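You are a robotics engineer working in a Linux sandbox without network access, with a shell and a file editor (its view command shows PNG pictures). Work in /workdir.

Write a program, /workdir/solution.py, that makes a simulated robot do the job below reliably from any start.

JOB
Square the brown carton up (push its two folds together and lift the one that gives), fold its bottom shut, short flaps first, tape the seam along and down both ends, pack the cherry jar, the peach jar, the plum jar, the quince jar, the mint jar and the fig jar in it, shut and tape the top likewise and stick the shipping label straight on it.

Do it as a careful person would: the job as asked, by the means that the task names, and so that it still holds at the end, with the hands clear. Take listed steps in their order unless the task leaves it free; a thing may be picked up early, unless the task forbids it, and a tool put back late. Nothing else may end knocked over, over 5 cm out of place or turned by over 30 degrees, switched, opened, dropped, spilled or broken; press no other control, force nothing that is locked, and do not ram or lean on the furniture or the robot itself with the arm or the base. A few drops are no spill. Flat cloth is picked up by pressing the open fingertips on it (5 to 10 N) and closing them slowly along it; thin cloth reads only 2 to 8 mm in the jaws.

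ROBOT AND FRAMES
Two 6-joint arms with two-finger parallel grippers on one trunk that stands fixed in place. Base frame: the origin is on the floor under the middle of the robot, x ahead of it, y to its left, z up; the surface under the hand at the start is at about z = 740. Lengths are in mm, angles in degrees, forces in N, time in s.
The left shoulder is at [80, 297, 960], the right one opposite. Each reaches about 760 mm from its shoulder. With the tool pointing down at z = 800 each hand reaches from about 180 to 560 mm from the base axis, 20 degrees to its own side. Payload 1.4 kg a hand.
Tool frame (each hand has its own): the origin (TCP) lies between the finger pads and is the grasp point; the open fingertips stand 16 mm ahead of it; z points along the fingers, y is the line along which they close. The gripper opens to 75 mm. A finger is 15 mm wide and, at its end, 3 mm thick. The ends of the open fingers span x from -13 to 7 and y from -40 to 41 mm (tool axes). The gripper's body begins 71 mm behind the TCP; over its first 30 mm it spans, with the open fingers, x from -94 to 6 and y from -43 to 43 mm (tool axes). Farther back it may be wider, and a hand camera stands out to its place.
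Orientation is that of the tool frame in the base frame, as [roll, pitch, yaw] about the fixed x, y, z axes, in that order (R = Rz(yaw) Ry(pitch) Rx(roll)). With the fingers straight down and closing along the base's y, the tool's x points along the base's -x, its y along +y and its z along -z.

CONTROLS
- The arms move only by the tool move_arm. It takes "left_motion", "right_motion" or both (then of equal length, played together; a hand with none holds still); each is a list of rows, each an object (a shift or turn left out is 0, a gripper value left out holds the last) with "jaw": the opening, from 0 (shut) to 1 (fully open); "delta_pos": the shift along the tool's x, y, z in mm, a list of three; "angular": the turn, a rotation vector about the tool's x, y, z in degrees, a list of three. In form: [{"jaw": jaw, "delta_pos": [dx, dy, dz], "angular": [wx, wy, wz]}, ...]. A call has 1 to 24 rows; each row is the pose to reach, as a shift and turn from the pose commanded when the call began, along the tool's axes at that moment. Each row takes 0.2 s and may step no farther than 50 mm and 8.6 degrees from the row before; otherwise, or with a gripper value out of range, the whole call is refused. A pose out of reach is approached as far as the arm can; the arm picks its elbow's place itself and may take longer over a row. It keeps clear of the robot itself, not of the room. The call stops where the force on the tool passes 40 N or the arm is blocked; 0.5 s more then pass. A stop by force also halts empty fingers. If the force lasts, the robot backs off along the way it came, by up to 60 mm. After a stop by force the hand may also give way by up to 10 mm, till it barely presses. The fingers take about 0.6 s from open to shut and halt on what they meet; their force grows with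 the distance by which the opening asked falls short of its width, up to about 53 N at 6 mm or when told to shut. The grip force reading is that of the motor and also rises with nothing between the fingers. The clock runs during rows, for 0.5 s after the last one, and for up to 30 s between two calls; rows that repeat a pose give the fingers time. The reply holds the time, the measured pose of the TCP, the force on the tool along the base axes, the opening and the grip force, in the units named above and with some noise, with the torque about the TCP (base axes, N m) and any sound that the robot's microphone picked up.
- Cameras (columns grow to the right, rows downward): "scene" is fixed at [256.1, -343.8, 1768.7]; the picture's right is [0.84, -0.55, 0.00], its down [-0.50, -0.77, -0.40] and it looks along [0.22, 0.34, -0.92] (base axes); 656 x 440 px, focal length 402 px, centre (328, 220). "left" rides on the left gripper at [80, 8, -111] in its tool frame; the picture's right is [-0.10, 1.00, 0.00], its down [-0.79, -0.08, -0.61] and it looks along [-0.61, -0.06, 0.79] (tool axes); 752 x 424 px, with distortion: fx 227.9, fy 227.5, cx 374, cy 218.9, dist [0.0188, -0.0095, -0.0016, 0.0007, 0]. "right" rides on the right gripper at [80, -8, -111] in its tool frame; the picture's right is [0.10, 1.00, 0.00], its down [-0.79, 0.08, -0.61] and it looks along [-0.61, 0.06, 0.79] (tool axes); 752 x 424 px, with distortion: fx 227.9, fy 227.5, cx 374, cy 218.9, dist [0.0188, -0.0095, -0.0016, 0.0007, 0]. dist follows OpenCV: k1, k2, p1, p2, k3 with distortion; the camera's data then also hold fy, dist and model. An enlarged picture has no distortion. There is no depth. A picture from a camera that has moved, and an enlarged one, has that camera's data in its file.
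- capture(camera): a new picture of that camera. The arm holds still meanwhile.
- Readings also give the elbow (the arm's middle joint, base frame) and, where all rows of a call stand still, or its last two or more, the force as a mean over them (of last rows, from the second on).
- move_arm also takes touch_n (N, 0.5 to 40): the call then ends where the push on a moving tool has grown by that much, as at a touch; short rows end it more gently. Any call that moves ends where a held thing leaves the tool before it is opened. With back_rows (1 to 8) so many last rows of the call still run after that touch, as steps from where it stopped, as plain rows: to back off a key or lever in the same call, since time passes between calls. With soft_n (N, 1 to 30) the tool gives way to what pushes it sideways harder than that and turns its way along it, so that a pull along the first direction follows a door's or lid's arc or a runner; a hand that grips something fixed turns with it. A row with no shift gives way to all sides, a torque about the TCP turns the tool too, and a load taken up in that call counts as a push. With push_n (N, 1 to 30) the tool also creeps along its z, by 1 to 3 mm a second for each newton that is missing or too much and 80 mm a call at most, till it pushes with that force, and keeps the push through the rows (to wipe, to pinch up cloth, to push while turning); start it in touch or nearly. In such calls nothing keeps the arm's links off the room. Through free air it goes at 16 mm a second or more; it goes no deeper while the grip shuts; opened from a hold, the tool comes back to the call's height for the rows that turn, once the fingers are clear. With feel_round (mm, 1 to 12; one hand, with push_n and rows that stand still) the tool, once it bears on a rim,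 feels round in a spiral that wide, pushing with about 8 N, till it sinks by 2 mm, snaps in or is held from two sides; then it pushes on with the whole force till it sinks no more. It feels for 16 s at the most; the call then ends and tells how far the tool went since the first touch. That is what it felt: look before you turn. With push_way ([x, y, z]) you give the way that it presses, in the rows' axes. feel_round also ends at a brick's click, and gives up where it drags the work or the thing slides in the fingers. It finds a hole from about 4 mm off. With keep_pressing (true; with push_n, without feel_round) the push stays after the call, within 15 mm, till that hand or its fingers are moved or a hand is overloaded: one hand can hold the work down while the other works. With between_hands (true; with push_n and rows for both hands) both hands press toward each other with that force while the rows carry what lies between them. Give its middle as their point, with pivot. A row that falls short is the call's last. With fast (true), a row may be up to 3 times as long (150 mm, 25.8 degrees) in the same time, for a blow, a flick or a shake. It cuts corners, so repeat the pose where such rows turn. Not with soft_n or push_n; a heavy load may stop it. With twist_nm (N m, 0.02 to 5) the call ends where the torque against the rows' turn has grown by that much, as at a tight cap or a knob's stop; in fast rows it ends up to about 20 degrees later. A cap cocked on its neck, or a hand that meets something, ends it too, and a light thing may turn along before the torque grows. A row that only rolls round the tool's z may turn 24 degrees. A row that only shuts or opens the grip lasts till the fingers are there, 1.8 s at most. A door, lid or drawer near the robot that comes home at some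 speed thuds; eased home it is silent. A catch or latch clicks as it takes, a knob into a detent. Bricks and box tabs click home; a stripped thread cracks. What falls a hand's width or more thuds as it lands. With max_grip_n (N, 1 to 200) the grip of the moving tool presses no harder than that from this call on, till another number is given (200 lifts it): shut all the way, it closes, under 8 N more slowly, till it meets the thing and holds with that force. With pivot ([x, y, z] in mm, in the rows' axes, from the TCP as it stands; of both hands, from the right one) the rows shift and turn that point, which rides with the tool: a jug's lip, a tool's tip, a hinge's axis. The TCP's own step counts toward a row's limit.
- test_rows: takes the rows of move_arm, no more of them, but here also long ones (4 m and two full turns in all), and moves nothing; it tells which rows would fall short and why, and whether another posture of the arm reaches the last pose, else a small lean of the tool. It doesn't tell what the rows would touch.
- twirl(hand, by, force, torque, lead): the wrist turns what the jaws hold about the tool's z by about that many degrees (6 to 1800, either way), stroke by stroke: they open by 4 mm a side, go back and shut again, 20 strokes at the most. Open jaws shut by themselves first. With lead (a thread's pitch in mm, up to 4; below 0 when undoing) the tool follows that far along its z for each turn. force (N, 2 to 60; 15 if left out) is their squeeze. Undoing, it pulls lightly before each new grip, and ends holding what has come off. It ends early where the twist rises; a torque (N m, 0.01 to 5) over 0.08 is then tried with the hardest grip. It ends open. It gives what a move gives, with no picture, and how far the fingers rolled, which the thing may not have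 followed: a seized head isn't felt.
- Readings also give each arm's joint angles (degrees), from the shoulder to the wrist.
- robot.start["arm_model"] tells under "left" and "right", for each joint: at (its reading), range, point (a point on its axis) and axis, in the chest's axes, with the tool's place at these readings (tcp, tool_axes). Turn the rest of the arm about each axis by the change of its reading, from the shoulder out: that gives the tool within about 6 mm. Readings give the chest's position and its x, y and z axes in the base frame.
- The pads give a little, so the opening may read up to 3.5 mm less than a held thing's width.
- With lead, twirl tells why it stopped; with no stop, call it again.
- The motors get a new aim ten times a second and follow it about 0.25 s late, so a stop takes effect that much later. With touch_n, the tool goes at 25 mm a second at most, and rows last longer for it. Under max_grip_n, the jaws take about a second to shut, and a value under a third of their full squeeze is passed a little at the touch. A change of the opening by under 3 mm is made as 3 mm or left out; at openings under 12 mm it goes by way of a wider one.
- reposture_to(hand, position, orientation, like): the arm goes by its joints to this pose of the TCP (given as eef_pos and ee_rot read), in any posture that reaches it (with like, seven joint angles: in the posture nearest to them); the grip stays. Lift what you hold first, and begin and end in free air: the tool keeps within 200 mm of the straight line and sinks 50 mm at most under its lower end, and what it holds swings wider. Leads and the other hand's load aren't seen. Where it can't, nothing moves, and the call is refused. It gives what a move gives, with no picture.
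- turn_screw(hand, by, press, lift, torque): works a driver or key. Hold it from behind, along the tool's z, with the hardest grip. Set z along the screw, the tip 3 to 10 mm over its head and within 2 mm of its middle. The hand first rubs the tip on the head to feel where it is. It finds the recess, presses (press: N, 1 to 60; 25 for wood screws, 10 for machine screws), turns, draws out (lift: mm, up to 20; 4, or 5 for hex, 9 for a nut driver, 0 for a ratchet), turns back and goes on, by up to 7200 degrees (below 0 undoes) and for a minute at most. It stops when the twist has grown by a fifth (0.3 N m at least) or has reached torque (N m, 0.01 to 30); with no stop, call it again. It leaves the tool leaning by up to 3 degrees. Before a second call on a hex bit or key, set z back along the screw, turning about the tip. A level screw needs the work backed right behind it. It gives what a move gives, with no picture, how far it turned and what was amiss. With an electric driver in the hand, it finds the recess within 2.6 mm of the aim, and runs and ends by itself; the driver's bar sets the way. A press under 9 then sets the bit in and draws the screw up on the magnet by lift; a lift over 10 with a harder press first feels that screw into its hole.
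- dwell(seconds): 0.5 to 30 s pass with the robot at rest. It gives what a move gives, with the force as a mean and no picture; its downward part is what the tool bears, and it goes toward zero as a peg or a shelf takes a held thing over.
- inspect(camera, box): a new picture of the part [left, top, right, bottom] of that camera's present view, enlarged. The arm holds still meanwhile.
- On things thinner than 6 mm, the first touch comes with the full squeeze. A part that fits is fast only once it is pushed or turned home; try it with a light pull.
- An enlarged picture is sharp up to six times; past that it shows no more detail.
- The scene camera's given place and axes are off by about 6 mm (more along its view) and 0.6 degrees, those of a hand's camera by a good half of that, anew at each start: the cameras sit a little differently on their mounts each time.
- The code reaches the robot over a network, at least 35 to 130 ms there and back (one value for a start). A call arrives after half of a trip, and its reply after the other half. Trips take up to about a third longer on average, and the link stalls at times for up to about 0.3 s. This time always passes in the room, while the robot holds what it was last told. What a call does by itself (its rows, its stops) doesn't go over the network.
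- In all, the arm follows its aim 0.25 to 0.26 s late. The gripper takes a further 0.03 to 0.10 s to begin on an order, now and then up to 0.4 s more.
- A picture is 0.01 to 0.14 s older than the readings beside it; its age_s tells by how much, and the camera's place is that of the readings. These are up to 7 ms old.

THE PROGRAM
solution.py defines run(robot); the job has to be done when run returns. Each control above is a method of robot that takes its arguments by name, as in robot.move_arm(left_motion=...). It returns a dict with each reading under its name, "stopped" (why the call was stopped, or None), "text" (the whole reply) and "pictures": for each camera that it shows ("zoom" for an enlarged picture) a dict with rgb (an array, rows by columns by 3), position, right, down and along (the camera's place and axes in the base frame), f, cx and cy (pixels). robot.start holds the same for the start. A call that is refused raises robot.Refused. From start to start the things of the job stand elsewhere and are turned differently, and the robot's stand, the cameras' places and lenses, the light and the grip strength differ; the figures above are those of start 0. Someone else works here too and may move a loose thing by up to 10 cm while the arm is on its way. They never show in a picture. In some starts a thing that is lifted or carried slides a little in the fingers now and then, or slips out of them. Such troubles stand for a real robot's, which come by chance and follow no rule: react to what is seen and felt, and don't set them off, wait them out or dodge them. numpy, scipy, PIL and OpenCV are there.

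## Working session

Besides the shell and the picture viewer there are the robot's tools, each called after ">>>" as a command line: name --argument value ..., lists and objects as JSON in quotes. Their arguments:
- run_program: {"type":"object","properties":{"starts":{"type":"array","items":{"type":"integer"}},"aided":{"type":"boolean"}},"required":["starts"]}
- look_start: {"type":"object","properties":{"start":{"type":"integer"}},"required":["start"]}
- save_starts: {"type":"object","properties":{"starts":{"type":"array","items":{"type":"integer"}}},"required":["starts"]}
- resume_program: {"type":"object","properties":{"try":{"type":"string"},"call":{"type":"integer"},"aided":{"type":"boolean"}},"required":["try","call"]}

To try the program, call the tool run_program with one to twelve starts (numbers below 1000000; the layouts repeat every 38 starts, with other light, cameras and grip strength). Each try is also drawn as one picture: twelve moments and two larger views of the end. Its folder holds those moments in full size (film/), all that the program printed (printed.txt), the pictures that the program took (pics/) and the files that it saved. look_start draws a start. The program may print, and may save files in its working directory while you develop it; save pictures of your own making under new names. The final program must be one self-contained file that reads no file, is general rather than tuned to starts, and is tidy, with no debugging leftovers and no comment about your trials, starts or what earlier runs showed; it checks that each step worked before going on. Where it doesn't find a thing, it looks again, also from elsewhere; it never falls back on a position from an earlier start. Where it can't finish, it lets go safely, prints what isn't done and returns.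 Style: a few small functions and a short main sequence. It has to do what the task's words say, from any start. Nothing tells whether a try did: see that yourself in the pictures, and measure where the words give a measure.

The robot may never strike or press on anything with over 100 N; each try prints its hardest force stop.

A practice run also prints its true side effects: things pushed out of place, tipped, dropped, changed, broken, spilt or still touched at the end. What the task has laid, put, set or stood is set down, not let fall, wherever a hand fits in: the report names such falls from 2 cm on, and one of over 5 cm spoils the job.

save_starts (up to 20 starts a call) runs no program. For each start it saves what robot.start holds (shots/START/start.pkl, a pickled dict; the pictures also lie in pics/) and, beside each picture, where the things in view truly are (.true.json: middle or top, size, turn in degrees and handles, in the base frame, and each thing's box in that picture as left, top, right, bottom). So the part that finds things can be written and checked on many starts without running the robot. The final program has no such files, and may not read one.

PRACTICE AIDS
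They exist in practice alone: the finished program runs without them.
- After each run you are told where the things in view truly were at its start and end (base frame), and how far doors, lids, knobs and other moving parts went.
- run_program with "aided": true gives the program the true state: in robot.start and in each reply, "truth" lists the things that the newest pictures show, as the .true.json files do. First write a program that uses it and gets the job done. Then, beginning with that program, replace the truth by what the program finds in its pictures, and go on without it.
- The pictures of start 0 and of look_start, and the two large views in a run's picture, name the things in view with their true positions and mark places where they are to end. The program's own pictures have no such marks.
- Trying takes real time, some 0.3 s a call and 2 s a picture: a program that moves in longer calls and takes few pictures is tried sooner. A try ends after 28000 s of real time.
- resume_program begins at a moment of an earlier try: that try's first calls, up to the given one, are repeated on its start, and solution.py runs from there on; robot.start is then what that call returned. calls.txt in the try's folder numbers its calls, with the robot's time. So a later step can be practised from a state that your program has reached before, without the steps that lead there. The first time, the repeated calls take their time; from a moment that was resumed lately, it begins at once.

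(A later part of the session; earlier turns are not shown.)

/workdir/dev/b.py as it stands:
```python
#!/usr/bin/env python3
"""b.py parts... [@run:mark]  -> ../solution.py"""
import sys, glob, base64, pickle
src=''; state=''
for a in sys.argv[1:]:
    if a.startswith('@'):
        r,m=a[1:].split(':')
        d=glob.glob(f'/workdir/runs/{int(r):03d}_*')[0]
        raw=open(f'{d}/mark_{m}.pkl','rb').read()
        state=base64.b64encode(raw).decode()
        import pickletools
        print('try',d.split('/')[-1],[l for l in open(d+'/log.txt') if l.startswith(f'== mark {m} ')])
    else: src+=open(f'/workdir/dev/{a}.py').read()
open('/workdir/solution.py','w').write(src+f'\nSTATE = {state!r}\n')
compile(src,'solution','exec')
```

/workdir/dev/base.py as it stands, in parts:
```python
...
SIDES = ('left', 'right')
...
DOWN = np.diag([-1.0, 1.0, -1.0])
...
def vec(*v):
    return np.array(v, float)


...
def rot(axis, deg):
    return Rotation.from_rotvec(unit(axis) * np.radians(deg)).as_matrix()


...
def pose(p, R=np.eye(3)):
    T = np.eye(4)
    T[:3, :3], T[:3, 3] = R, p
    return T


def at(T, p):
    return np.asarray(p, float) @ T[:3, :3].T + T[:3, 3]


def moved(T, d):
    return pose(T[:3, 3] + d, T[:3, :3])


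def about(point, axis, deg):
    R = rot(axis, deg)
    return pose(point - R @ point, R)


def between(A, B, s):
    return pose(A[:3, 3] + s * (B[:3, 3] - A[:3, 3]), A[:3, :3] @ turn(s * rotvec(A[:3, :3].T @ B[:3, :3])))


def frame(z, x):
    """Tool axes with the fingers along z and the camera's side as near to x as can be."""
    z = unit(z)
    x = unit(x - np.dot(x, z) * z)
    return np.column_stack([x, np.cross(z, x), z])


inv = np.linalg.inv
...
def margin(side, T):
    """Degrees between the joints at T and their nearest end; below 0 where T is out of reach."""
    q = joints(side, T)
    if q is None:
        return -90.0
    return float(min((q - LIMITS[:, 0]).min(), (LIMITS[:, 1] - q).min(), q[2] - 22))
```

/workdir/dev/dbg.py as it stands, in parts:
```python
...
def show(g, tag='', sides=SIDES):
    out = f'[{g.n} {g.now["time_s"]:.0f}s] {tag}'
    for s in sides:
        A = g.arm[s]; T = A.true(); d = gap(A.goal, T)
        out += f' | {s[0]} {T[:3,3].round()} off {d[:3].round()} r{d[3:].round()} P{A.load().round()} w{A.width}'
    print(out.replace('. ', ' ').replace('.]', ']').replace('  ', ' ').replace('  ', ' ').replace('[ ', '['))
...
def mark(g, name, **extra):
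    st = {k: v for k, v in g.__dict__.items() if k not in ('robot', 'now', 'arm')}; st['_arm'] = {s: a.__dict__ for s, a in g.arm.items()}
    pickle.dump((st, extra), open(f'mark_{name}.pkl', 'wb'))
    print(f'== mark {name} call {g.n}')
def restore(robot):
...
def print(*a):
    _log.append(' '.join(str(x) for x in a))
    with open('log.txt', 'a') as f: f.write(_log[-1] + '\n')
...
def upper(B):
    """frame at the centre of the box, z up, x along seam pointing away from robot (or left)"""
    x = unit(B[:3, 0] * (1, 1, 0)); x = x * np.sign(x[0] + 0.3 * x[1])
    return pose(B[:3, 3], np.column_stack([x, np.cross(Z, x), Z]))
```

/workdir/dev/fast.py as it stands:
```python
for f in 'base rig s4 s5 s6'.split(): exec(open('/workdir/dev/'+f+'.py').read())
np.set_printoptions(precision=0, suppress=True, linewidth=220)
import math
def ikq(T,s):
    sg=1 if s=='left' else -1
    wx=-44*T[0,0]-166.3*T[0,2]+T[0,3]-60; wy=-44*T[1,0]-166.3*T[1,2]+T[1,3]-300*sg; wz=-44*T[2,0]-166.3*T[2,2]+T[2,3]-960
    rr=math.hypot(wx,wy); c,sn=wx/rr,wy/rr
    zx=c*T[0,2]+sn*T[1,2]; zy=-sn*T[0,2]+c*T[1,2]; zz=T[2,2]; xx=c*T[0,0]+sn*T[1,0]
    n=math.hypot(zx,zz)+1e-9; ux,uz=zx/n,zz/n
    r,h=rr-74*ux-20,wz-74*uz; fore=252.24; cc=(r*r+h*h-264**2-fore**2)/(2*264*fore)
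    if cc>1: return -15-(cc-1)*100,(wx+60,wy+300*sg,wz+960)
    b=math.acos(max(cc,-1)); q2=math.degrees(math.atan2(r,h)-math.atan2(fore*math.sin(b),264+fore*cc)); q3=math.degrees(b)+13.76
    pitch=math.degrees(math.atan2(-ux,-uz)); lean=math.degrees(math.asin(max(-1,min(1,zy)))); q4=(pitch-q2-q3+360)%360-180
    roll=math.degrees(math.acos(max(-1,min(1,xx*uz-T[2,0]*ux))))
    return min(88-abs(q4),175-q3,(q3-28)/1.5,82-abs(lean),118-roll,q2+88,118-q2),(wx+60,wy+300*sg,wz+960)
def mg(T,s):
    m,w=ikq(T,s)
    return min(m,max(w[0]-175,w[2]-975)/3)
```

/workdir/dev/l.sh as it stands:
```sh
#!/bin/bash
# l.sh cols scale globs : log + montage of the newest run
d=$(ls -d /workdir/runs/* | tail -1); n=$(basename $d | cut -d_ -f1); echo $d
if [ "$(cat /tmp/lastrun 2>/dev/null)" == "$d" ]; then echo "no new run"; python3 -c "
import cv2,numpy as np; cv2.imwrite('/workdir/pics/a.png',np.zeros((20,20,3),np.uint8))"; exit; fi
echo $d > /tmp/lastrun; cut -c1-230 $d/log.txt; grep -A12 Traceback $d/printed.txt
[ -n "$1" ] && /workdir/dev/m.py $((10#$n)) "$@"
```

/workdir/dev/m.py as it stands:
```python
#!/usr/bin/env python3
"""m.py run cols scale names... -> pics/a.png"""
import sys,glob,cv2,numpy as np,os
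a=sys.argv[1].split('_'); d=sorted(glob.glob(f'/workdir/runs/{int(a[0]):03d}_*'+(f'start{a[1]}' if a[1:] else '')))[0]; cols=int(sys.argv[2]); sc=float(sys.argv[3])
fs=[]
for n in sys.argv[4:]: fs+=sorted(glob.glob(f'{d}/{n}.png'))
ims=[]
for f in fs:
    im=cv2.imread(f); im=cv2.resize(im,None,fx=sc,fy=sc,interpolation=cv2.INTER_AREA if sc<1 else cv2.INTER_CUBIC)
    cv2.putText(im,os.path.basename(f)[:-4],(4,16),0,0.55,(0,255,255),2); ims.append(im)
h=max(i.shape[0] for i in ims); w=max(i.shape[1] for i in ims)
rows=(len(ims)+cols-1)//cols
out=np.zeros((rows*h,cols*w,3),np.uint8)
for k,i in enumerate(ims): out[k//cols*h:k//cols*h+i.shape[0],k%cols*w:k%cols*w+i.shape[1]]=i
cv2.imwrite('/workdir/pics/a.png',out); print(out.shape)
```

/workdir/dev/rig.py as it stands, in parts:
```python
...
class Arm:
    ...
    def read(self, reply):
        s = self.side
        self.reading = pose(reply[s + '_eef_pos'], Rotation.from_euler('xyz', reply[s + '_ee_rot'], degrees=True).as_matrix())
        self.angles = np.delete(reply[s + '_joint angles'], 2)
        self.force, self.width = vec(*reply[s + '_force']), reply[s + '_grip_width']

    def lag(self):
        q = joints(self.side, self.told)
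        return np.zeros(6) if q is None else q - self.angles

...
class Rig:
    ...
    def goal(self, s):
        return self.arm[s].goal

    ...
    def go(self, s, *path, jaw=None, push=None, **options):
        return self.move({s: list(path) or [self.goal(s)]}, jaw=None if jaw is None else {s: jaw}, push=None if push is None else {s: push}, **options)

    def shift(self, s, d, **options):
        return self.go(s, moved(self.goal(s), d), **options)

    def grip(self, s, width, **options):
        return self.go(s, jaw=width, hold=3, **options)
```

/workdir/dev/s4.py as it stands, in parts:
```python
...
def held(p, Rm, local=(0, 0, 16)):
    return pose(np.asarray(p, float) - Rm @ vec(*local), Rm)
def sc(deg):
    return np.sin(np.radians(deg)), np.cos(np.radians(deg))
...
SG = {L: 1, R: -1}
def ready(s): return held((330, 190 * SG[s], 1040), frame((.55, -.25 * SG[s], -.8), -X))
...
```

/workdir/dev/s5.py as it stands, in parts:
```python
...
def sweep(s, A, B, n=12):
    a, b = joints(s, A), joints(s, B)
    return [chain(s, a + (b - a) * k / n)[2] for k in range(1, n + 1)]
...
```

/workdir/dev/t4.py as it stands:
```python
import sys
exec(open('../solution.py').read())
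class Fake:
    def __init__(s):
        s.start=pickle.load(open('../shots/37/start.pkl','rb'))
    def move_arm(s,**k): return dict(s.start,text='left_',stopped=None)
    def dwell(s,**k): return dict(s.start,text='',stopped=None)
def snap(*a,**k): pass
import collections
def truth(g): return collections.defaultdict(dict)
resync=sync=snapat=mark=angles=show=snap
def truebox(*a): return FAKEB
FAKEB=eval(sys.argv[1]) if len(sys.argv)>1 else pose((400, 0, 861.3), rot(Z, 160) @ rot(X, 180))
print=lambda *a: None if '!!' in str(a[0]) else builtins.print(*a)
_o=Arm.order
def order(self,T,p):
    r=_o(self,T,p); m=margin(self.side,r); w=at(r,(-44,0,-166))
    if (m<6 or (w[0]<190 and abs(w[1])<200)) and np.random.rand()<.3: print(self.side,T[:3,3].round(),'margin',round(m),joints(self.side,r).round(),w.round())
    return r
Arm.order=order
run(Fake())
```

View /workdir/pics/a.png

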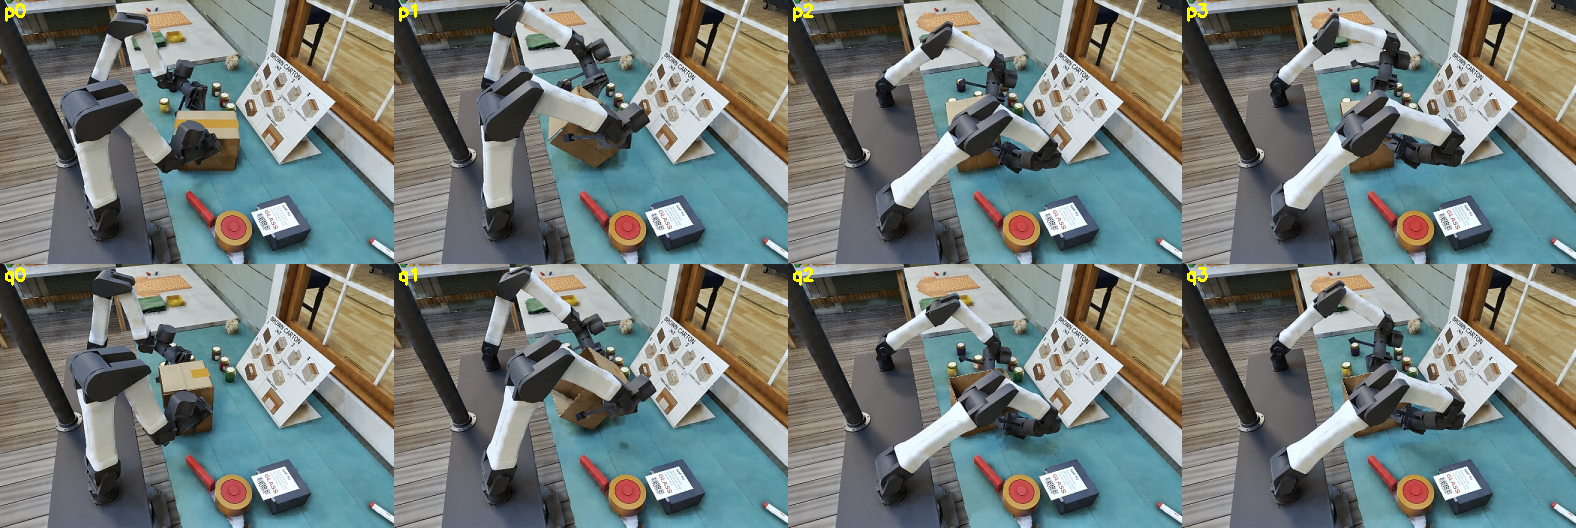

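```bash
cd /workdir/dev
cat > t9.py <<'E'
import numpy as np, itertools, sys
from scipy.optimize import minimize
np.set_printoptions(precision=0, suppress=True, linewidth=200)
J=28
WALL=np.array([(8,J+24),(8,-J-24),(-60,J+24),(-60,-J-24),(-94,43),(-94,-43)],float)
LOW=np.array([(x,s*y) for x in (8,0,-10,-20,-30) for y in (25,J+7) for s in (1,-1)],float)
def cl(x,psi0):
    p=x[:12].reshape(6,2); a=np.radians(x[12:18]); out=[]
    for i in range(6):
        c,s=-np.cos(a[i]),-np.sin(a[i]); Rm=np.array([[c,s],[-s,c]])
        w=p[i]+WALL@Rm; out+=[(110+2-np.abs(w[:,0])),(75+2-np.abs(w[:,1])),[110-25-abs(p[i,0]),75-25-abs(p[i,1])]]
        for j in range(i):
            out+=[[np.hypot(*(p[i]-p[j]))-50],np.hypot(*(p[i]+LOW@Rm-p[j]).T)-25]
    return np.concatenate(out)
rng=np.random.default_rng(0)
for psi0,span in ((-20,105),(-40,105),(-60,105),(-90,105),(0,105)):
    res=[]
    for k in range(120):
        g=np.array([(u,v) for u in (-60,0,60) for v in (-30,30)],float) if k%3 else np.array([(-80,0),(-30,33),(-30,-33),(30,33),(30,-33),(80,0)],float)
        g=g[rng.permutation(6)]+rng.normal(0,6,(6,2))
        a=np.degrees(np.arctan2(-g[:,1],-g[:,0]*rng.uniform(0,.7,6))); a=np.clip((a-psi0+180)%360-180,-span,span)+psi0
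        r=minimize(lambda x:-x[-1],np.r_[g.ravel(),a,-10],jac=lambda x:np.r_[np.zeros(18),-1.],constraints={'type':'ineq','fun':lambda x:cl(x,psi0)-x[-1]},bounds=[(None,None)]*12+[(psi0-span,psi0+span)]*6+[(None,None)],method='SLSQP',options={'maxiter':40})
        res.append((cl(r.x,psi0).min(),r.x))
    res.sort(key=lambda t:-t[0])
    for m,x in res[:2]: print(psi0,round(m,1),np.c_[x[:12].reshape(6,2),x[12:18]].round().astype(int).tolist())
E
time timeout 550 python3 t9.py
```

```text
-20 3.3 [[-57, 47, -68], [57, 47, -106], [0, 20, -90], [-75, -25, 31], [51, -35, 85], [-14, -42, 84]]
-20 3.3 [[51, -47, 85], [-55, 47, -74], [61, 39, -123], [8, 29, -122], [-12, -36, 72], [-81, -23, 23]]
-40 4.1 [[-81, -16, 4], [71, 25, -145], [-27, -13, 31], [-56, 46, -89], [29, -44, 65], [9, 46, -97]]
-40 4.0 [[-26, -44, 65], [-81, -13, -8], [72, 25, -145], [29, -30, 65], [9, 42, -94], [-55, 46, -91]]
-60 3.9 [[-81, 21, 0], [78, -7, -165], [-43, -31, 45], [45, 46, -78], [11, -29, 45], [-19, 43, -84]]
-60 3.7 [[81, -7, -165], [-35, 46, -83], [27, -7, -165], [30, 46, -102], [-32, -29, 41], [-81, -7, -15]]
-90 5.4 [[-80, -19, 15], [31, -19, -195], [80, 8, -158], [21, 45, -102], [-24, -16, -3], [-45, 44, -91]]
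-90 5.3 [[-30, -19, 15], [80, -19, -195], [55, 45, -90], [-74, 22, -29], [25, -11, -180], [-12, 45, -81]]
0 3.5 [[-57, 46, -68], [56, 46, -105], [-71, -26, 35], [-6, 30, -65], [56, -46, 101], [-6, -28, 76]]
0 3.4 [[-7, -39, 89], [-79, -22, 18], [-57, 47, -70], [56, 47, -105], [55, -26, 97], [-5, 30, -67]]
real	3m8.472s
user	6m11.382s
sys	0m0.164s
```

```bash
cd /workdir/dev
cat > t10.py <<'E'
exec(open('fast.py').read())
def bar(dirn,v=0,z=46):
    d=rot(Z,dirn)@X
    return held(vec(0,v,z)+d*55, frame(d*np.sin(np.radians(40))-Z*np.cos(np.radians(40)), Z), (-10,0,16))
for s in SIDES:
  for dirn in (0,180,90,-90):
    print(s,dirn)
    for az in (-60,-45,-30,-20,-10,0,15):
        row=''
        for y in (-90,0,90):
            row+=' | y%4d:'%y
            for x in (370,410,450,490,530):
                W=pose((x,y,787.2),rot(Z,az)); row+='%4d'%min(mg(moved(W@bar(dirn),(0,0,h)),s) for h in (0,40))
        if max(int(t) for t in row.replace('|','').replace(':',': ').split() if t.lstrip('-').isdigit() and t not in ('90','0'))>2: print('  az%4d'%az,row)
E
python3 t10.py
```

```text
left 0
  az  15  | y -90:  10   5   0  -3 -23 | y   0:   2  -2  -7 -11 -14 | y  90:  -7 -13 -17 -20 -23
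left 180
left 90
  az -60  | y -90:  16   8 -17 -34 -52 | y   0:  22  16  12   7   3 | y  90:  11   6   1  -2  -5
  az -45  | y -90: -20 -33 -48 -66 -86 | y   0:  21  20  17   5 -27 | y  90:  31  25  21  17  13
  az -30  | y -90: -45 -61 -78 -98-120 | y   0:   3   0 -17 -37 -58 | y  90:  22  22  20  16   3
  az -20  | y -90: -60 -77 -96-118-141 | y   0:  -7 -15 -34 -55 -79 | y  90:  13  11   7   0 -28
  az -10  | y -90: -73 -92-112-135-160 | y   0: -20 -29 -50 -72 -97 | y  90:   5   1  -4 -21 -46
left -90
  az -60  | y -90: -23 -50 -78-109-143 | y   0:   1 -17 -42 -73-106 | y  90:   3  -5 -17 -48 -81
  az -45  | y -90:  14 -21 -48 -78-110 | y   0:  18   8 -17 -46 -79 | y  90:  16   8  -2 -26 -58
  az -30  | y -90:  13  16 -17 -45 -76 | y   0:  25  28  18 -17 -48 | y  90:  31  24  15   3 -31
  az -20  | y -90:   0   3   7 -25 -54 | y   0:  11  15  18  12 -27 | y  90:  27  29  28  19  -1
  az -10  | y -90: -12  -8  -5  -2 -33 | y   0:  -1   2   5   8   5 | y  90:  14  16  19  20  16
  az   0  | y -90: -23 -20 -17 -14 -15 | y   0: -13 -10  -7  -4  -2 | y  90:   0   3   5   7   9
right 0
  az -60  | y -90:  22  22  20  16   3 | y   0:   3   0 -17 -37 -58 | y  90: -45 -61 -78 -98-120
  az -45  | y -90:  31  25  21  17  13 | y   0:  21  20  17   5 -27 | y  90: -20 -33 -48 -66 -86
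  az -30  | y -90:  11   6   1  -2  -5 | y   0:  22  16  12   7   3 | y  90:  16   8 -17 -34 -52
  az -20  | y -90:  -1  -6 -11 -14 -17 | y   0:   9   3   0  -4  -8 | y  90:  17  11   7  -4 -32
  az -10  | y -90: -14 -19 -22 -26 -28 | y   0:  -3  -8 -13 -16 -20 | y  90:   4   0  -5  -9 -12
right 180
  az -60  | y -90:  31  24  15   3 -31 | y   0:  25  28  18 -17 -48 | y  90:  13  16 -17 -45 -76
  az -45  | y -90:  16   8  -2 -26 -58 | y   0:  18   8 -17 -46 -79 | y  90:  14 -21 -48 -78-110
  az -30  | y -90:   3  -5 -17 -48 -81 | y   0:   1 -17 -42 -73-106 | y  90: -23 -50 -78-109-143
right 90
  az   0  | y -90:   0   3   5   7   9 | y   0: -13 -10  -7  -4  -2 | y  90: -23 -20 -17 -14 -15
  az  15  | y -90:  20  23  25  26   9 | y   0:   5   8  11  14 -17 | y  90:  -6  -2   0 -15 -43
right -90
  az  15  | y -90:   9   6   1 -11 -37 | y   0: -13 -22 -42 -64 -88 | y  90: -67 -85-105-127-151
```

```bash
cd /workdir/dev; cat > s7.py <<'E'
def short_at(s, ang, off=0, r=52, v=0, side=0):
    """Fingertip on a short flap bent in by ang: the left hand's is the near one."""
    k = -SG[s]
    si, co = sc(ang)
    lean = np.interp(ang, (0, 90, 150), (38, 35, 20))
    p = (k * (110 - r * si + (3.5 + off) * co), v, 42 + r * co + (3.5 + off) * si)
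    return held(p, rot(X, side) @ rot(Y, k * lean) @ frame(-Z, k * X), (np.interp(ang, (0, 60, 130), (-10, -2, 7)), 0, 16))
def long_at(k, ang, off=0, r=57, u=-10, fore=12):
    si, co = sc(ang)
    p = (u, k * (75 - r * si + (3.5 + off) * co), 46 + r * co + (3.5 + off) * si)
    return held(p, rot(X, -k * np.interp(ang, (0, 90), (28, 32))) @ rot(Y, -fore) @ DOWN, (0, 0, 16))
def bar_at(z, v, k=-1, reach=55):
    si, co = sc(40)
    return held(vec(k * reach, v, z), frame(k * si * X - co * Z, Z), (-10, 0, 16))
def slot_at(row, u, z=15, v=38, theta=0):
    return pose((u, row * v, z), rot(Z, theta) @ frame(-Z, row * Y))
def flap_grip(k, up=0, lean=37):
    return pose((0, k * 76.5, 88 + up), rot(Y, -lean) @ DOWN)
E
cat > t11.py <<'E'
exec(open('fast.py').read()); exec(open('s7.py').read())
T={'shorts':[(s,short_at(s,a,off=o)) for s in SIDES for a,o in ((0,20),(60,0),(106,0))],
'bar':[(R,bar_at(z,20)) for z in (46,100)],
'long-':[(L,long_at(-1,a,o)) for a,o in ((0,20),(90,0))],
'long+':[(L,long_at(1,a,o)) for a,o in ((0,20),(90,0))],
'jars':[(L,slot_at(r,u,z)) for r in (1,-1) for u,z in ((50,15),(-50,15),(16,110))],
'grip-':[(R,flap_grip(-1,u)) for u in (0,60)],'grip+':[(R,flap_grip(1,u)) for u in (0,60)]}
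def table(T,zc,azs,ys,xs):
  for k,P in T.items():
    print(k)
    for az in azs:
        print('  az%4d'%az,''.join(' | y%4d:'%y+''.join('%4d'%min(mg(pose((x,y,zc),rot(Z,az))@p,s) for s,p in P) for x in xs) for y in ys))
if __name__=='__main__':
  table(T,787.2,(-90,-75,-60,-45),(-40,10,60),(360,390,420,450,480))
  table({'bshorts':[(s,short_at(s,a,off=o)) for s in SIDES for a,o in ((0,20),(60,0),(138,0))]},861.2,(-90,-75,-60,-45),(-40,10,60),(360,390,420,450,480))
E
python3 t11.py
```

```text
shorts
  az -90  | y -40:  37  36  36  33  29 | y  10:  44  43  40  36  32 | y  60:  33  32  32  30  26
  az -75  | y -40:  18  18  16  11   2 | y  10:  28  26  21  15   6 | y  60:  35  30  25  18   7
  az -60  | y -40:   2   1  -7 -24 -48 | y  10:  10   4  -6 -28 -52 | y  60:  13   5  -9 -35 -59
  az -45  | y -40: -13 -24 -47 -71 -97 | y  10: -15 -31 -54 -79-105 | y  60: -20 -42 -65 -90-116
bar
  az -90  | y -40:  -7  -4  -2   0   0 | y  10: -14 -11  -9  -7  -5 | y  60: -19 -17 -15 -12 -10
  az -75  | y -40:  11  14  16  18  17 | y  10:   3   6   9  11  10 | y  60:  -2   0   2   5 -15
  az -60  | y -40:  30  25  18   9 -18 | y  10:  22  25  18   3 -30 | y  60:  16  19   8 -24 -46
  az -45  | y -40:  15   7  -1 -22 -45 | y  10:  15   6 -15 -37 -59 | y  60:  12  -2 -33 -55 -77
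long-
  az -90  | y -40:  22  26  26  29  39 | y  10:  22  26  26  29  39 | y  60:  22  26  26  29  39
  az -75  | y -40:  23  26  26  31  33 | y  10:  23  26  26  31  41 | y  60:  23  26  26  31  41
  az -60  | y -40:  25  26  23  19  14 | y  10:  26  26  27  33  29 | y  60:  26  26  27  37  40
  az -45  | y -40:   2  -3 -21 -29 -39 | y  10:  17  18  17  14   6 | y  60:  26  26  28  27  24
long+
  az -90  | y -40: -98-122-147-173-200 | y  10: -77-100-125-151-178 | y  60: -59 -82-107-133-160
  az -75  | y -40: -65 -88-112-138-164 | y  10: -48 -71 -95-120-147 | y  60: -34 -57 -81-106-133
  az -60  | y -40: -27 -49 -72 -96-122 | y  10: -12 -36 -59 -83-109 | y  60:  -5 -26 -49 -73 -99
  az -45  | y -40:  15   3 -30 -52 -76 | y  10:  15   7 -20 -42 -66 | y  60:  14   6  -7 -36 -60
jars
  az -90  | y -40: -17 -20 -22 -35 -53 | y  10: -22 -25 -27 -29 -31 | y  60: -29 -31 -33 -35 -37
  az -75  | y -40:   0  -3 -24 -41 -59 | y  10:  -6  -8 -11 -13 -33 | y  60: -12 -15 -17 -19 -21
  az -60  | y -40:  11   1 -26 -44 -63 | y  10:  10   7   5 -18 -37 | y  60:   4   1   0  -2 -15
  az -45  | y -40:  11   1 -27 -45 -64 | y  10:  18  14   8 -20 -39 | y  60:  21  18  15   9 -18
grip-
  az -90  | y -40: -33 -30 -27 -29 -22 | y  10: -36 -34 -30 -36 -51 | y  60: -32 -43 -55 -68 -83
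  az -75  | y -40: -18 -15 -11 -11 -15 | y  10: -22 -19 -21 -28 -26 | y  60: -31 -22 -31 -43 -56
  az -60  | y -40:  -1   3   5   4   3 | y  10:  -6  -3  -3  -5  -8 | y  60: -13 -14 -18 -17 -30
  az -45  | y -40:  17  19  21  21  21 | y  10:  11  12  13  13  12 | y  60:   3   3   3   1  -1
grip+
  az -90  | y -40: -40 -57 -76 -96-117 | y  10: -68 -86-104-124-146 | y  60:-100-118-136-156-178
  az -75  | y -40: -33 -49 -66 -85-104 | y  10: -63 -79 -96-115-134 | y  60: -96-112-130-148-168
  az -60  | y -40: -21 -35 -51 -67 -85 | y  10: -52 -66 -81 -98-116 | y  60: -86-100-116-133-151
  az -45  | y -40:  -2 -17 -31 -45 -62 | y  10: -35 -48 -61 -76 -92 | y  60: -69 -82 -95-111-127
bshorts
  az -90  | y -40:  24  22  20  17  13 | y  10:  28  26  24  20  16 | y  60:  21  20  18  15  10
  az -75  | y -40:   9   5   0  -6 -20 | y  10:  14  10   5  -2 -21 | y  60:  19  14   8   0 -26
  az -60  | y -40:  -8 -17 -24 -46 -69 | y  10:  -5 -15 -28 -50 -73 | y  60:  -3 -19 -35 -57 -81
  az -45  | y -40: -23 -45 -68 -93-119 | y  10: -30 -52 -76-100-126 | y  60: -41 -63 -86-111-137
```

```bash
cd /workdir/dev; cat >> s7.py <<'E'
def best(s, options):
    """The option (a list of poses) that keeps the arm farthest from its limits."""
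    return max(options, key=lambda poses: min(margin(s, T) for T in poses))
def travel(g, s, T, **k):
    return g.go(s, *sweep(s, g.goal(s), T), **k)
def carry2(g, s, k, W, W2, up=4):
    top = best(s, [[B @ flap_grip(k, h, lean) for h in (70, 0) for B in (W, W2)] for lean in (10, 20, 30, 40)])
    print('carry margin', min(margin(s, T) for T in top))
    travel(g, s, top[0], jaw=40); g.go(s, top[2], step=15); g.grip(s, 0); show(g, 'pinch', [s])
    G = inv(W) @ top[2]
    g.go(s, *[moved(between(W, W2, t), (0, 0, up)) @ G for t in np.linspace(0, 1, 8)], W2 @ G, step=15); show(g, 'carried', [s]); print(g.arm[s].lag())
    g.grip(s, 30); g.go(s, top[1])
def fetch(g, p, others):
    """pick the jar at p with the left hand; returns the jar's pose in the tool"""
    az = np.degrees(np.arctan2(p[1] - 300, p[0] - 60))
    for lean in (0, 15, 30, 45, 60):
        opts = [pose((p[0], p[1], 795 - lean / 8), rot(Z, az + yaw) @ rot(Y, -lean) @ DOWN) for yaw in ((-90, -60, -30, 0, 30, 60, 90) if lean == 0 else (0,))]
        opts = [T for T in opts if min(margin(L, T), margin(L, moved(T, (0, 0, 80)))) > 6]
        if opts: break
    def room(T):
        pts = at(T, [(x, y, 5) for x in (8, -10, -30) for y in (-42, 42)])
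        return min([np.hypot(*(pts[:, :2] - o[:2]).T).min() for o in others] + [60]) + margin(L, T) / 20
    T = max(opts, key=room); print('lean', lean, 'room', room(T))
    travel(g, L, moved(T, (0, 0, 80)), jaw=70); g.go(L, T, step=15); g.grip(L, 0); show(g, 'jar', [L]); a = g.arm[L].lag()
    g.go(L, moved(T, (0, 0, 80)), step=15); show(g, 'lifted', [L]); print(a, g.arm[L].lag())
    return lean, T
def pack(g, W):
    names = [k for k in truth(g) if 'jar' in k]
    jars = JARS.copy()
    for n, (row, u) in enumerate([(1, 50), (1, -50), (1, 16), (-1, 50), (-1, -50), (-1, 16)]):
        name = min(jars, key=lambda k: np.hypot(*(jars[k][:2] - (400, 100)))); p = jars.pop(name)
        lean, T = fetch(g, p, list(jars.values()))
        if lean:
            p = vec(400, 330, 0); az = np.degrees(np.arctan2(p[1] - 300, p[0] - 60))
            T = pose((400, 330, T[2, 3]), rot(Z, az) @ rot(Y, -lean) @ DOWN)
            g.go(L, moved(T, (0, 0, 80))); g.go(L, moved(T, (0, 0, 10)), T, step=8); g.grip(L, 70); g.shift(L, (0, 0, 80))
            fetch(g, p, list(jars.values()))
        th = {1: 20, -1: 0}[row]
        entry = 16 if u == 16 else -12 if u < 0 else 10
        S = lambda u, z, th=0: W @ slot_at(row, u, z, theta=th)
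        hi = about(S(entry, 190)[:3, 3], rot(Z, -40) @ Y, -12) @ S(entry, 190, th)
        g.go(L, pose((370, 260, 990), g.goal(L)[:3, :3])); travel(g, L, hi); g.go(L, S(entry, 120, th), S(entry, 19, th), step=15); show(g, f'in {n}', [L])
        if u < 0: g.go(L, S(27, 19, th), step=8); show(g, 'pushed', [L])
        g.go(L, S(u, 19, th), S(u, 14, th), step=8); show(g, 'down', [L]); g.grip(L, 58); g.go(L, S(u, 50, th), step=10); g.go(L, S(entry, 70, th), S(entry, 120, th), hi)
        travel(g, L, ready(L)); W = upper(truebox(g, f'j{n}'))
        print([(k[:3], at(inv(W), t['centre']).round().tolist(), t['tilt']) for k, t in truth(g).items() if 'jar' in k and k not in jars])
    return W
JARS = {'cherry jar': vec(634, 268, 770), 'peach jar': vec(479, 336, 770), 'plum jar': vec(425, 478, 770), 'quince jar': vec(345, 316, 770), 'mint jar': vec(628, 180, 770), 'fig jar': vec(629, 368, 770)}
E
cat > e12.py <<'E'
def run(robot):
    g, ex = restore(robot)
    for s in SIDES: g.arm[s].spot = vec(0, 0, 12)
    W = upper(truebox(g, 'a0'))
    carry2(g, L, 1, W, pose((400, 20, 787.2), rot(Z, -68)))
    travel(g, L, ready(L)); W = upper(truebox(g, 'a1')); mark(g, 'turned', W=W)
    W = pack(g, W)
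    mark(g, 'packed', W=W)
E
sed -i 's/x = x \* np.sign(x\[0\] + 0.3 \* x\[1\])/x = x * np.sign(x[0] - 0.6 * x[1])/' dbg.py
./b.py base rig calv dbg s4 s5 s6 s7 e12 @43:upright; python3 t4.py "pose((400,20,787.2),rot(Z,-68))" 2>&1 | grep -v '^\[' | tail -40
```

```text
try 043_start37 ['== mark upright call 232\n']
carry margin 51.11524930404502
lean 0 room 62.61000331740082
lean 30 room 47.69569621053611
lean 0 room 62.25567703236591
lean 0 room 61.800022289994146
lean 30 room 59.73465121641046
lean 0 room 62.38297420087634
lean 30 room 61.89485466708445
lean 0 room 62.38297420087634
lean 0 room 61.92518022476135
```

>>> resume_program --try "043_start37" --call 232 --aided true

```text
start 37: the program ran to its end; ended at 762 s after 117 calls; force stops 9, the hardest at 57 N; side effects: none; picture: runs/044_start37/film.png
truly, at the start (base frame, mm): brown carton middle [440.0, 110.0, 742.0], turned -90.0 degrees; cherry jar middle [634.0, 268.0, 770.0], turned 34.0 degrees; brown carton inside top [400.0, 110.0, 818.0], turned -90.0 degrees; peach jar middle [479.0, 336.0, 770.0], turned -90.0 degrees; plum jar middle [425.0, 478.0, 770.0], turned -170.0 degrees; quince jar middle [345.0, 316.0, 770.0], turned 68.0 degrees; mint jar middle [628.0, 180.0, 770.0], turned 109.0 degrees; fig jar middle [629.0, 368.0, 770.0], turned 34.0 degrees; shipping label middle [525.0, -390.0, 815.0], turned -90.0 degrees; brown carton back bottom flap middle [356.0, -40.0, 751.0], turned to 0.0 degrees (shut 90.0, open 0.0); brown carton right bottom flap middle [360.0, -75.0, 744.0], turned to -0.0 degrees (shut 90.0, open 0.0); brown carton left bottom flap middle [360.0, 145.0, 748.0], turned to 0.0 degrees (shut 90.0, open 0.0); brown carton front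 bottom flap middle [356.0, 110.0, 742.0], turned to 0.0 degrees (shut 90.0, open 0.0); brown carton back wall middle [440.0, -40.0, 751.0], turned to 178.0 degrees (shut 90.0, open 0.0); brown carton right wall middle [440.0, -75.0, 744.0], turned to 2.0 degrees (shut 90.0, open 0.0); brown carton left wall middle [440.0, 145.0, 748.0], turned to 2.0 degrees (shut 90.0, open 0.0)
truly, at the end (base frame, mm): brown carton middle [479.0, 28.0, 787.0], turned -69.0 degrees; cherry jar middle [395.0, -89.0, 772.0], turned -161.0 degrees; peach jar middle [374.0, -37.0, 768.0], turned 111.0 degrees; plum jar middle [394.0, 33.0, 772.0], turned -23.0 degrees; quince jar middle [456.0, 14.0, 768.0], turned 20.0 degrees; mint jar middle [428.0, 88.0, 778.0], turned -24.0 degrees; fig jar middle [344.0, 26.0, 772.0], turned 22.0 degrees; shipping label middle [525.0, -390.0, 815.0], turned -90.0 degrees; brown carton left top flap middle [367.0, 106.0, 867.0], turned to -1.4 degrees (shut 90.0, open 0.0); brown carton right top flap middle [447.0, -105.0, 867.0], turned to -1.0 degrees (shut 90.0, open 0.0); brown carton back top flap middle [335.0, -27.0, 871.0], turned to 0.2 degrees (shut 90.0, open 0.0); brown carton left wall middle [367.0, 105.0, 787.0], turned to 89.7 degrees (shut 90.0, open 0.0); brown carton front top flap middle [478.0, 28.0, 871.0], turned to 0.7 degrees (shut 90.0, open 0.0); brown carton right wall middle [446.0, -104.0, 787.0], turned to 89.7 degrees (shut 90.0, open 0.0); brown carton back wall middle [335.0, -27.0, 787.0], turned to 90.3 degrees (shut 90.0, open 0.0); red tape gun middle [384.0, -338.0, 769.0], turned -69.0 degrees
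truly, parts that move: brown carton back bottom flap turns from 90 (shut) to 0 (open) degrees: 0 at the start, 0 to 90.2 on the way, 90 at the end; brown carton right bottom flap turns from 90 (shut) to 0 (open) degrees: -0 at the start, -0 to 90 on the way, 89.7 at the end; brown carton left bottom flap turns from 90 (shut) to 0 (open) degrees: 0 at the start, 0 to 90 on the way, 89.7 at the end; brown carton front bottom flap turns from 90 (shut) to 0 (open) degrees: 0 at the start, 0 to 90.3 on the way, 90 at the end; brown carton back wall turns from 90 (shut) to 0 (open) degrees: 178 at the start, 90.3 to 178 on the way, 90.3 at the end; brown carton right wall turns from 90 (shut) to 0 (open) degrees: 2 at the start, 2 to 89.7 on the way, 89.7 at the end; brown carton left wall turns from 90 (shut) to 0 (open) degrees: 2 at the start, 2 to 89.7 on the way, 89.7 at the end; brown carton back top flap turns from 90 (shut) to 0 (open) degrees: 1 at the start, 0.2 to 1 on the way, 0.2 at the end
```

```bash
cd /workdir/dev; ./l.sh 3 0.8 j0 j2 j5 | grep -v 'bbf:90'
```

```text
/workdir/runs/044_start37
       btf:0 bw:90 fbf:90 ftf:0 ltf:1 lw:90 rtf:0 [('bro', [397.0, 77.0, 787.0], 1.0, 90)]
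       box [398.2   0.1 787.1] x [-100.   -2.   -0.] z [ -0.  -0. 100.]
carry margin 51.11524930404502
[236 487s] pinch | l [397 74 874] off [0 -3 -1] r[-0 -0 1] P[3 -0 -3] w2.5
[237 491s] carried | l [473 49 875] off [2 1 -0] r[-0 -1 0] P[1 -1 -1] w2.5
[ 0.   0.4 -0.4 -0.2 -0.7 -0.8]
       btf:0 bw:90 ftf:1 lbf:90 ltf:1 rtf:0 rw:90 [('bro', [470.0, 52.0, 787.0], -69.0, 90)]
       box [398.9  23.8 787.1] x [-37.  93.   0.] z [  0.  -0. 100.]
== mark turned call 241
lean 0 room 62.61000331740082
[244 506s] jar | l [348 319 794] off [3 3 -1] r[1 -1 -1] P[-0 1 -3] w48.7
[245 508s] lifted | l [345 320 875] off [0 4 0] r[0 0 -0] P[-0 0 3] w48.7
[ 0.   0.1  0.1 -0.3  0.4 -0.2] [ 0.1 -0.4  0.1  0.6  0.4 -0.4]
[248 518s] in 0 | l [439 28 805] off [1 -1 -1] r[0 0 -1] P[2 0 -5] w48.7
[249 520s] down | l [449 -6 802] off [-3 3 1] r[1 1 1] P[2 -1 -3] w48.7
       btf:0 bw:90 ftf:1 lbf:90 ltf:1 lw:90 rtf:-1 rw:90 [('bro', [472.0, 39.0, 787.0], -66.0, 90)]
       box [402.3   7.8 787.1] x [-41.  91.   0.] z [ -0.  -0. 100.]
[('qui', [26.0, 39.0, -10.0], 8)]
lean 30 room 47.69569621053611
[258 542s] jar | l [631 183 792] off [3 3 1] r[1 -1 -0] P[1 0 -2] w48.7
[259 544s] lifted | l [628 186 866] off [-0 6 -5] r[1 0 0] P[-3 1 6] w48.7
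[-0.   0.4 -0.1 -0.2  0.5 -0.4] [ 0.  -0.7 -0.2  0.7  0.3 -0.4]
lean 0 room 62.25567703236591
[266 559s] jar | l [402 328 795] off [2 -2 0] r[-0 -1 -1] P[-0 1 -4] w48.7
[267 561s] lifted | l [400 330 873] off [-0 0 -2] r[-0 -0 -1] P[0 0 8] w48.7
[-0.2  0.5 -0.  -0.4  0.4 -0.2] [-0.  -0.2 -0.7  1.4  0.1 -0.4]
[271 574s] in 1 | l [429 40 808] off [-3 6 2] r[2 1 -0] P[2 -2 -6] w48.7
[272 576s] pushed | l [443 11 808] off [-5 12 2] r[3 1 2] P[0 -2 -2] w48.7
[273 578s] down | l [419 64 804] off [2 -5 3] r[-1 -0 -1] P[2 1 -8] w48.7
       btf:0 bw:90 ftf:1 lbf:90 ltf:-1 lw:90 rtf:-1 rw:90 [('bro', [479.0, 29.0, 787.0], -70.0, 90)]
       box [407.    1.5 787.1] x [-35.  94.   0.] z [  0.  -0. 100.]
[('qui', [5.0, 43.0, -19.0], 90), ('min', [-62.0, 38.0, -9.0], 0)]
lean 0 room 61.800022289994146
[282 601s] jar | l [481 337 794] off [2 1 -1] r[1 -1 -1] P[0 1 -1] w48.7
[283 603s] lifted | l [477 338 874] off [-2 2 -1] r[1 1 -1] P[-0 -0 4] w48.7
[-0.1  0.4 -0.3 -0.1  0.2 -0.3] [-0.2 -0.4 -0.2  0.5  0.2 -0.5]
   >> ['stopped in row 12 (left hand): the force on the tool passed its limit at 44 N (the readings are from after the stop); the commanded pose is now the measured one']
[286 615s] in 2 | l [453 1 846] off [0 0 0] r[0 0 0] P[-0 -0 1] w48.7
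   >> ['stopped in row 6 (left hand): the force on the tool passed its limit at 44 N (the readings are from after the stop); the commanded pose is now the measured one']
[287 617s] down | l [454 3 845] off [0 0 0] r[0 0 0] P[-0 -0 1] w48.7
       btf:0 bw:90 ftf:1 lbf:90 ltf:-1 lw:90 rtf:-1 rw:90 [('bro', [479.0, 29.0, 787.0], -70.0, 90)]
       box [407.    1.5 787.1] x [-35.  94.   0.] z [  0.  -0. 100.]
[('pea', [16.0, -44.0, -18.0], 90), ('qui', [6.0, 50.0, -19.0], 90), ('min', [-62.0, 38.0, -9.0], 0)]
lean 30 room 59.73465121641046
[296 638s] jar | l [629 278 783] off [-5 10 -8] r[2 1 -0] P[1 -1 2] w49.0
[297 640s] lifted | l [629 278 862] off [-5 10 -9] r[2 3 -0] P[-1 -0 4] w49.0
[ 0.2 -0.2 -0.2 -1.1  0.1  0.2] [ 0.2 -2.1  2.  -1.3 -0.   0.1]
lean 0 room 62.38297420087634
[304 657s] jar | l [396 335 793] off [-4 5 -2] r[1 1 -1] P[1 -2 1] w48.7
[305 659s] lifted | l [397 334 873] off [-3 4 -2] r[1 2 -1] P[0 -2 5] w48.7
[ 0.5 -0.  -0.1 -1.1 -0.3  0.1] [ 0.2 -1.3  0.6 -0.2 -0.3 -0.1]
   >> ['stopped in row 12 (left hand): the force on the tool passed its limit at 48 N (the readings are from after the stop); the commanded pose is now the measured one']
[308 670s] in 3 | l [371 -29 845] off [0 0 0] r[0 0 0] P[-0 -0 -0] w48.7
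   >> ['stopped in row 8 (left hand): the force on the tool passed its limit at 44 N (the readings are from after the stop); the commanded pose is now the measured one']
[309 673s] down | l [371 -38 844] off [0 0 0] r[0 0 0] P[0 0 0] w48.7
       btf:0 bw:90 ftf:1 ltf:-1 lw:90 rtf:-1 rw:90 [('bro', [479.0, 29.0, 787.0], -70.0, 90)]
       box [407.    1.5 787. ] x [-35.  94.   0.] z [  0.   0. 100.]
[('che', [9.0, -40.0, 36.0], 0), ('pea', [7.0, -44.0, -19.0], 90), ('qui', [6.0, 50.0, -19.0], 90), ('min', [-62.0, 38.0, -9.0], 0)]
lean 30 room 61.89485466708445
[317 690s] jar | l [628 374 788] off [-1 6 -3] r[2 0 -0] P[0 -0 1] w48.7
[318 691s] lifted | l [625 373 864] off [-4 5 -8] r[2 1 -0] P[-3 -1 8] w48.7
[-0.1  0.1 -0.4 -0.2 -0.5  0.1] [-0.2 -0.6 -0.8  0.7 -0.5 -0. ]
lean 0 room 62.38297420087634
[325 708s] jar | l [401 333 793] off [1 3 -2] r[2 0 -1] P[1 -0 -0] w48.7
[326 710s] lifted | l [401 333 872] off [1 3 -3] r[2 0 -1] P[-1 -2 8] w48.7
[-0.1 -0.2  0.1 -0.5 -0.5 -0.5] [-0.2 -0.9 -0.2  1.3 -0.5 -0.6]
   >> ['stopped in row 9 (left hand): the force on the tool passed its limit at 53 N (the readings are from after the stop); the commanded pose is now the measured one']
[329 720s] in 4 | l [367 -7 904] off [0 0 0] r[0 0 0] P[-0 -0 -1] w48.7
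   >> ['stopped in row 6 (left hand): the force on the tool passed its limit at 46 N (the readings are from after the stop); the commanded pose is now the measured one']
[330 722s] pushed | l [368 -10 904] off [0 0 0] r[0 0 0] P[-0 -0 -0] w48.7
   >> ['stopped in row 7 (left hand): the force on the tool passed its limit at 48 N (the readings are from after the stop); the commanded pose is now the measured one']
[331 725s] down | l [365 -3 902] off [0 0 0] r[0 0 0] P[0 -0 -0] w48.7
       btf:0 bw:90 ftf:1 ltf:-1 lw:90 rtf:-1 rw:90 [('bro', [479.0, 28.0, 787.0], -69.0, 90)]
       box [406.9   0.5 787. ] x [-36.  93.   0.] z [  0.   0. 100.]
[('che', [79.0, -43.0, -15.0], 90), ('pea', [16.0, -44.0, -18.0], 90), ('qui', [5.0, 51.0, -19.0], 90), ('min', [-62.0, 39.0, -9.0], 0), ('fig', [-44.0, -45.0, -15.0], 90)]
lean 0 room 61.92518022476135
[339 742s] jar | l [421 490 803] off [-4 12 8] r[3 1 -1] P[1 1 -11] w47.6
[340 744s] lifted | l [418 487 884] off [-7 9 9] r[3 1 -1] P[0 -1 -4] w47.6
[ 0.2  0.8  0.6 -1.7 -1.3 -0.1] [ 0.   0.5  0.  -0.1 -1.3 -0.2]
   >> ['stopped in row 12 (left hand): the force on the tool passed its limit at 57 N (the readings are from after the stop); the commanded pose is now the measured one']
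[343 753s] in 5 | l [373 -23 852] off [0 0 0] r[0 0 0] P[-0 -0 -0] w47.6
   >> ['stopped in row 5 (left hand): the force on the tool passed its limit at 45 N (the readings are from after the stop); the commanded pose is now the measured one']
[344 754s] down | l [373 -23 852] off [0 0 0] r[0 0 0] P[0 0 -0] w47.6
       btf:0 bw:90 ftf:1 ltf:-1 lw:90 rtf:-1 rw:90 [('bro', [479.0, 28.0, 787.0], -69.0, 90)]
       box [406.9   0.5 787. ] x [-36.  93.   0.] z [  0.   0. 100.]
[('che', [79.0, -43.0, -15.0], 90), ('pea', [23.0, -44.0, -19.0], 90), ('plu', [-35.0, -0.0, -15.0], 82), ('qui', [5.0, 51.0, -19.0], 90), ('min', [-74.0, 51.0, -9.0], 0), ('fig', [-46.0, -50.0, -15.0], 90)]
== mark packed call 349
(352, 1575, 3)
```

View /workdir/pics/a.png

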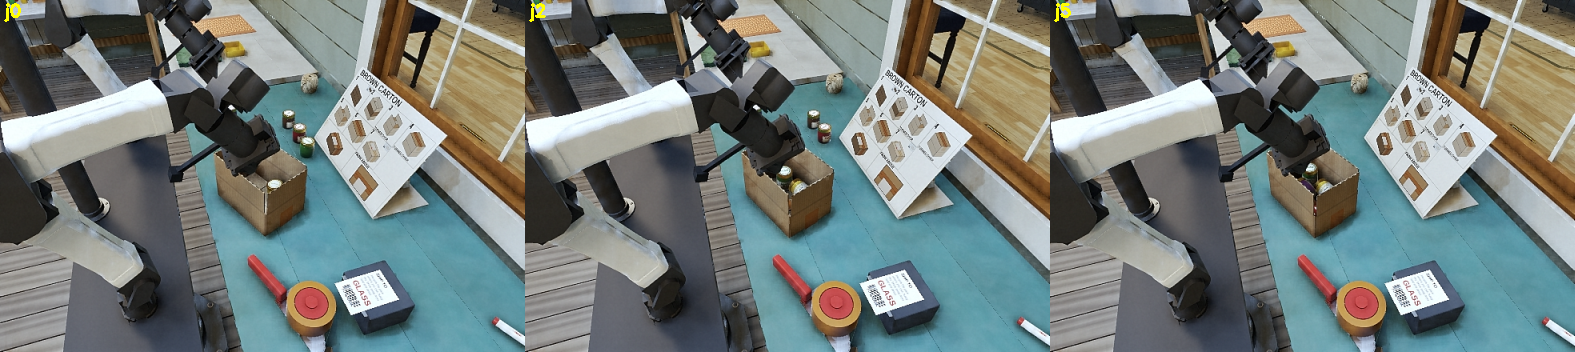

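```bash
cd /workdir/dev
python3 - <<'E'
s=open('s7.py').read()
a=s.index('def pack'); b=s.index('JARS = {')
s=s[:a]+'''def slot_at(row, end, up=0, back=0):
    lean = 15 * end
    foot = vec(end * (45 - back) if end else 0, row * 39, -39.7 - 4 * (end == 0) + up)
    return pose(foot, rot(Y, -lean)) @ pose((25 * end, 0, 55), frame(-Z, row * Y))
def pack(g, W):
    jars = JARS.copy(); A = g.arm[L]
    for n, (row, end) in enumerate([(1, 1), (1, -1), (1, 0), (-1, 1), (-1, -1), (-1, 0)]):
        name = min(jars, key=lambda k: np.hypot(*(jars[k][:2] - (400, 100)))); p = jars.pop(name)
        lean, T = fetch(g, p, list(jars.values()))
        if lean:
            p = vec(380, 330, 0); az = np.degrees(np.arctan2(p[1] - 300, p[0] - 60))
            T = pose((380, 330, T[2, 3]), rot(Z, az) @ rot(Y, -lean) @ DOWN)
            g.go(L, moved(T, (0, 0, 80))); g.go(L, moved(T, (0, 0, 10)), T, step=8); g.grip(L, 70); g.shift(L, (0, 0, 80))
            fetch(g, p, list(jars.values()))
        A.burden = (1.5, vec(0, 0, 25))
        S = lambda up, back=0: W @ slot_at(row, end, up, back)
        hi = S(180, 15); hi = about(hi[:3, 3], rot(Z, -38) @ Y, -(8 + 15 * (end < 0))) @ hi
        g.go(L, pose((350, 260, 990), g.goal(L)[:3, :3])); travel(g, L, hi); g.go(L, S(110, 15), S(25, 12), S(8), step=15); show(g, f'in {n}', [L])
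        g.go(L, S(-1), step=4); show(g, 'down', [L]); A.burden = (0, vec(0, 0, 0))
        g.grip(L, 73 if end else 57); g.go(L, S(30), step=10); g.go(L, S(60, 15), S(110, 15), hi)
        travel(g, L, ready(L)); W = upper(truebox(g, f'j{n}'))
        print([(k[:3], at(inv(W), t['centre']).round().tolist(), t['tilt']) for k, t in truth(g).items() if 'jar' in k and k not in jars])
    return W
'''+s[b:]
s=s.replace("print(a, g.arm[L].lag())","print(a, g.arm[L].lag()) if 0 else 0").replace("show(g, 'jar', [L]); ","").replace("; print('lean', lean, 'room', room(T))","")
s+='''def ready(s): return held((300, 290 * SG[s], 1030), frame((.45, -.15 * SG[s], -.85), -X))
'''
open('s7.py','w').write(s)
E
cat > e12.py <<'E'
def run(robot):
    g, ex = restore(robot)
    for s in SIDES: g.arm[s].spot = vec(0, 0, 12)
    W = upper(truebox(g, 'a0')); travel(g, R, ready(R))
    carry2(g, L, 1, W, pose((390, 40, 787.2), rot(Z, -30)))
    travel(g, L, ready(L)); W = upper(truebox(g, 'a1')); mark(g, 'turned', W=W)
    W = pack(g, W)
    mark(g, 'packed', W=W)
E
./b.py base rig calv dbg s4 s5 s6 s7 e12 @43:upright; python3 t4.py "pose((390,40,787.2),rot(Z,-30))" 2>&1 | grep -v '^\[' | tail -20
```

```text
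try 043_start37 ['== mark upright call 232\n']
carry margin 53.23395350939016
left [375.  94. 892.] margin 5 [ 39.  39.  73.  83.  88. -79.] [ 383.   37. 1058.]
left [336.  26. 892.] margin 5 [ 38.  39.  73.  83.  89. 101.] [ 388.   45. 1058.]
left [336.  26. 917.] margin 0 [ 38.  38.  69.  88.  89. 101.] [ 388.   45. 1083.]
```

```bash
cd /workdir/dev; python3 - <<'E'
s=open('s7.py').read()
s=s.replace('''        hi = S(180, 15); hi = about(hi[:3, 3], rot(Z, -38) @ Y, -(8 + 15 * (end < 0))) @ hi
''','''        def U(z, lean): return W @ pose((35 * end, row * 39, z), rot(Y, -lean) @ frame(-Z, row * Y))
        hi, mid = U(192, 14), U(115, 4 + 6 * end)
''').replace("S(110, 15), S(25, 12)","mid, S(25, 12)").replace("S(60, 15), S(110, 15), hi","S(45, 15), mid, hi")
open('s7.py','w').write(s)
E
./b.py base rig calv dbg s4 s5 s6 s7 e12 @43:upright; python3 t4.py "pose((390,40,787.2),rot(Z,-30))" 2>&1 | grep -v '^\[' | tail -20
```

```text
try 043_start37 ['== mark upright call 232\n']
carry margin 53.23395350939016
```

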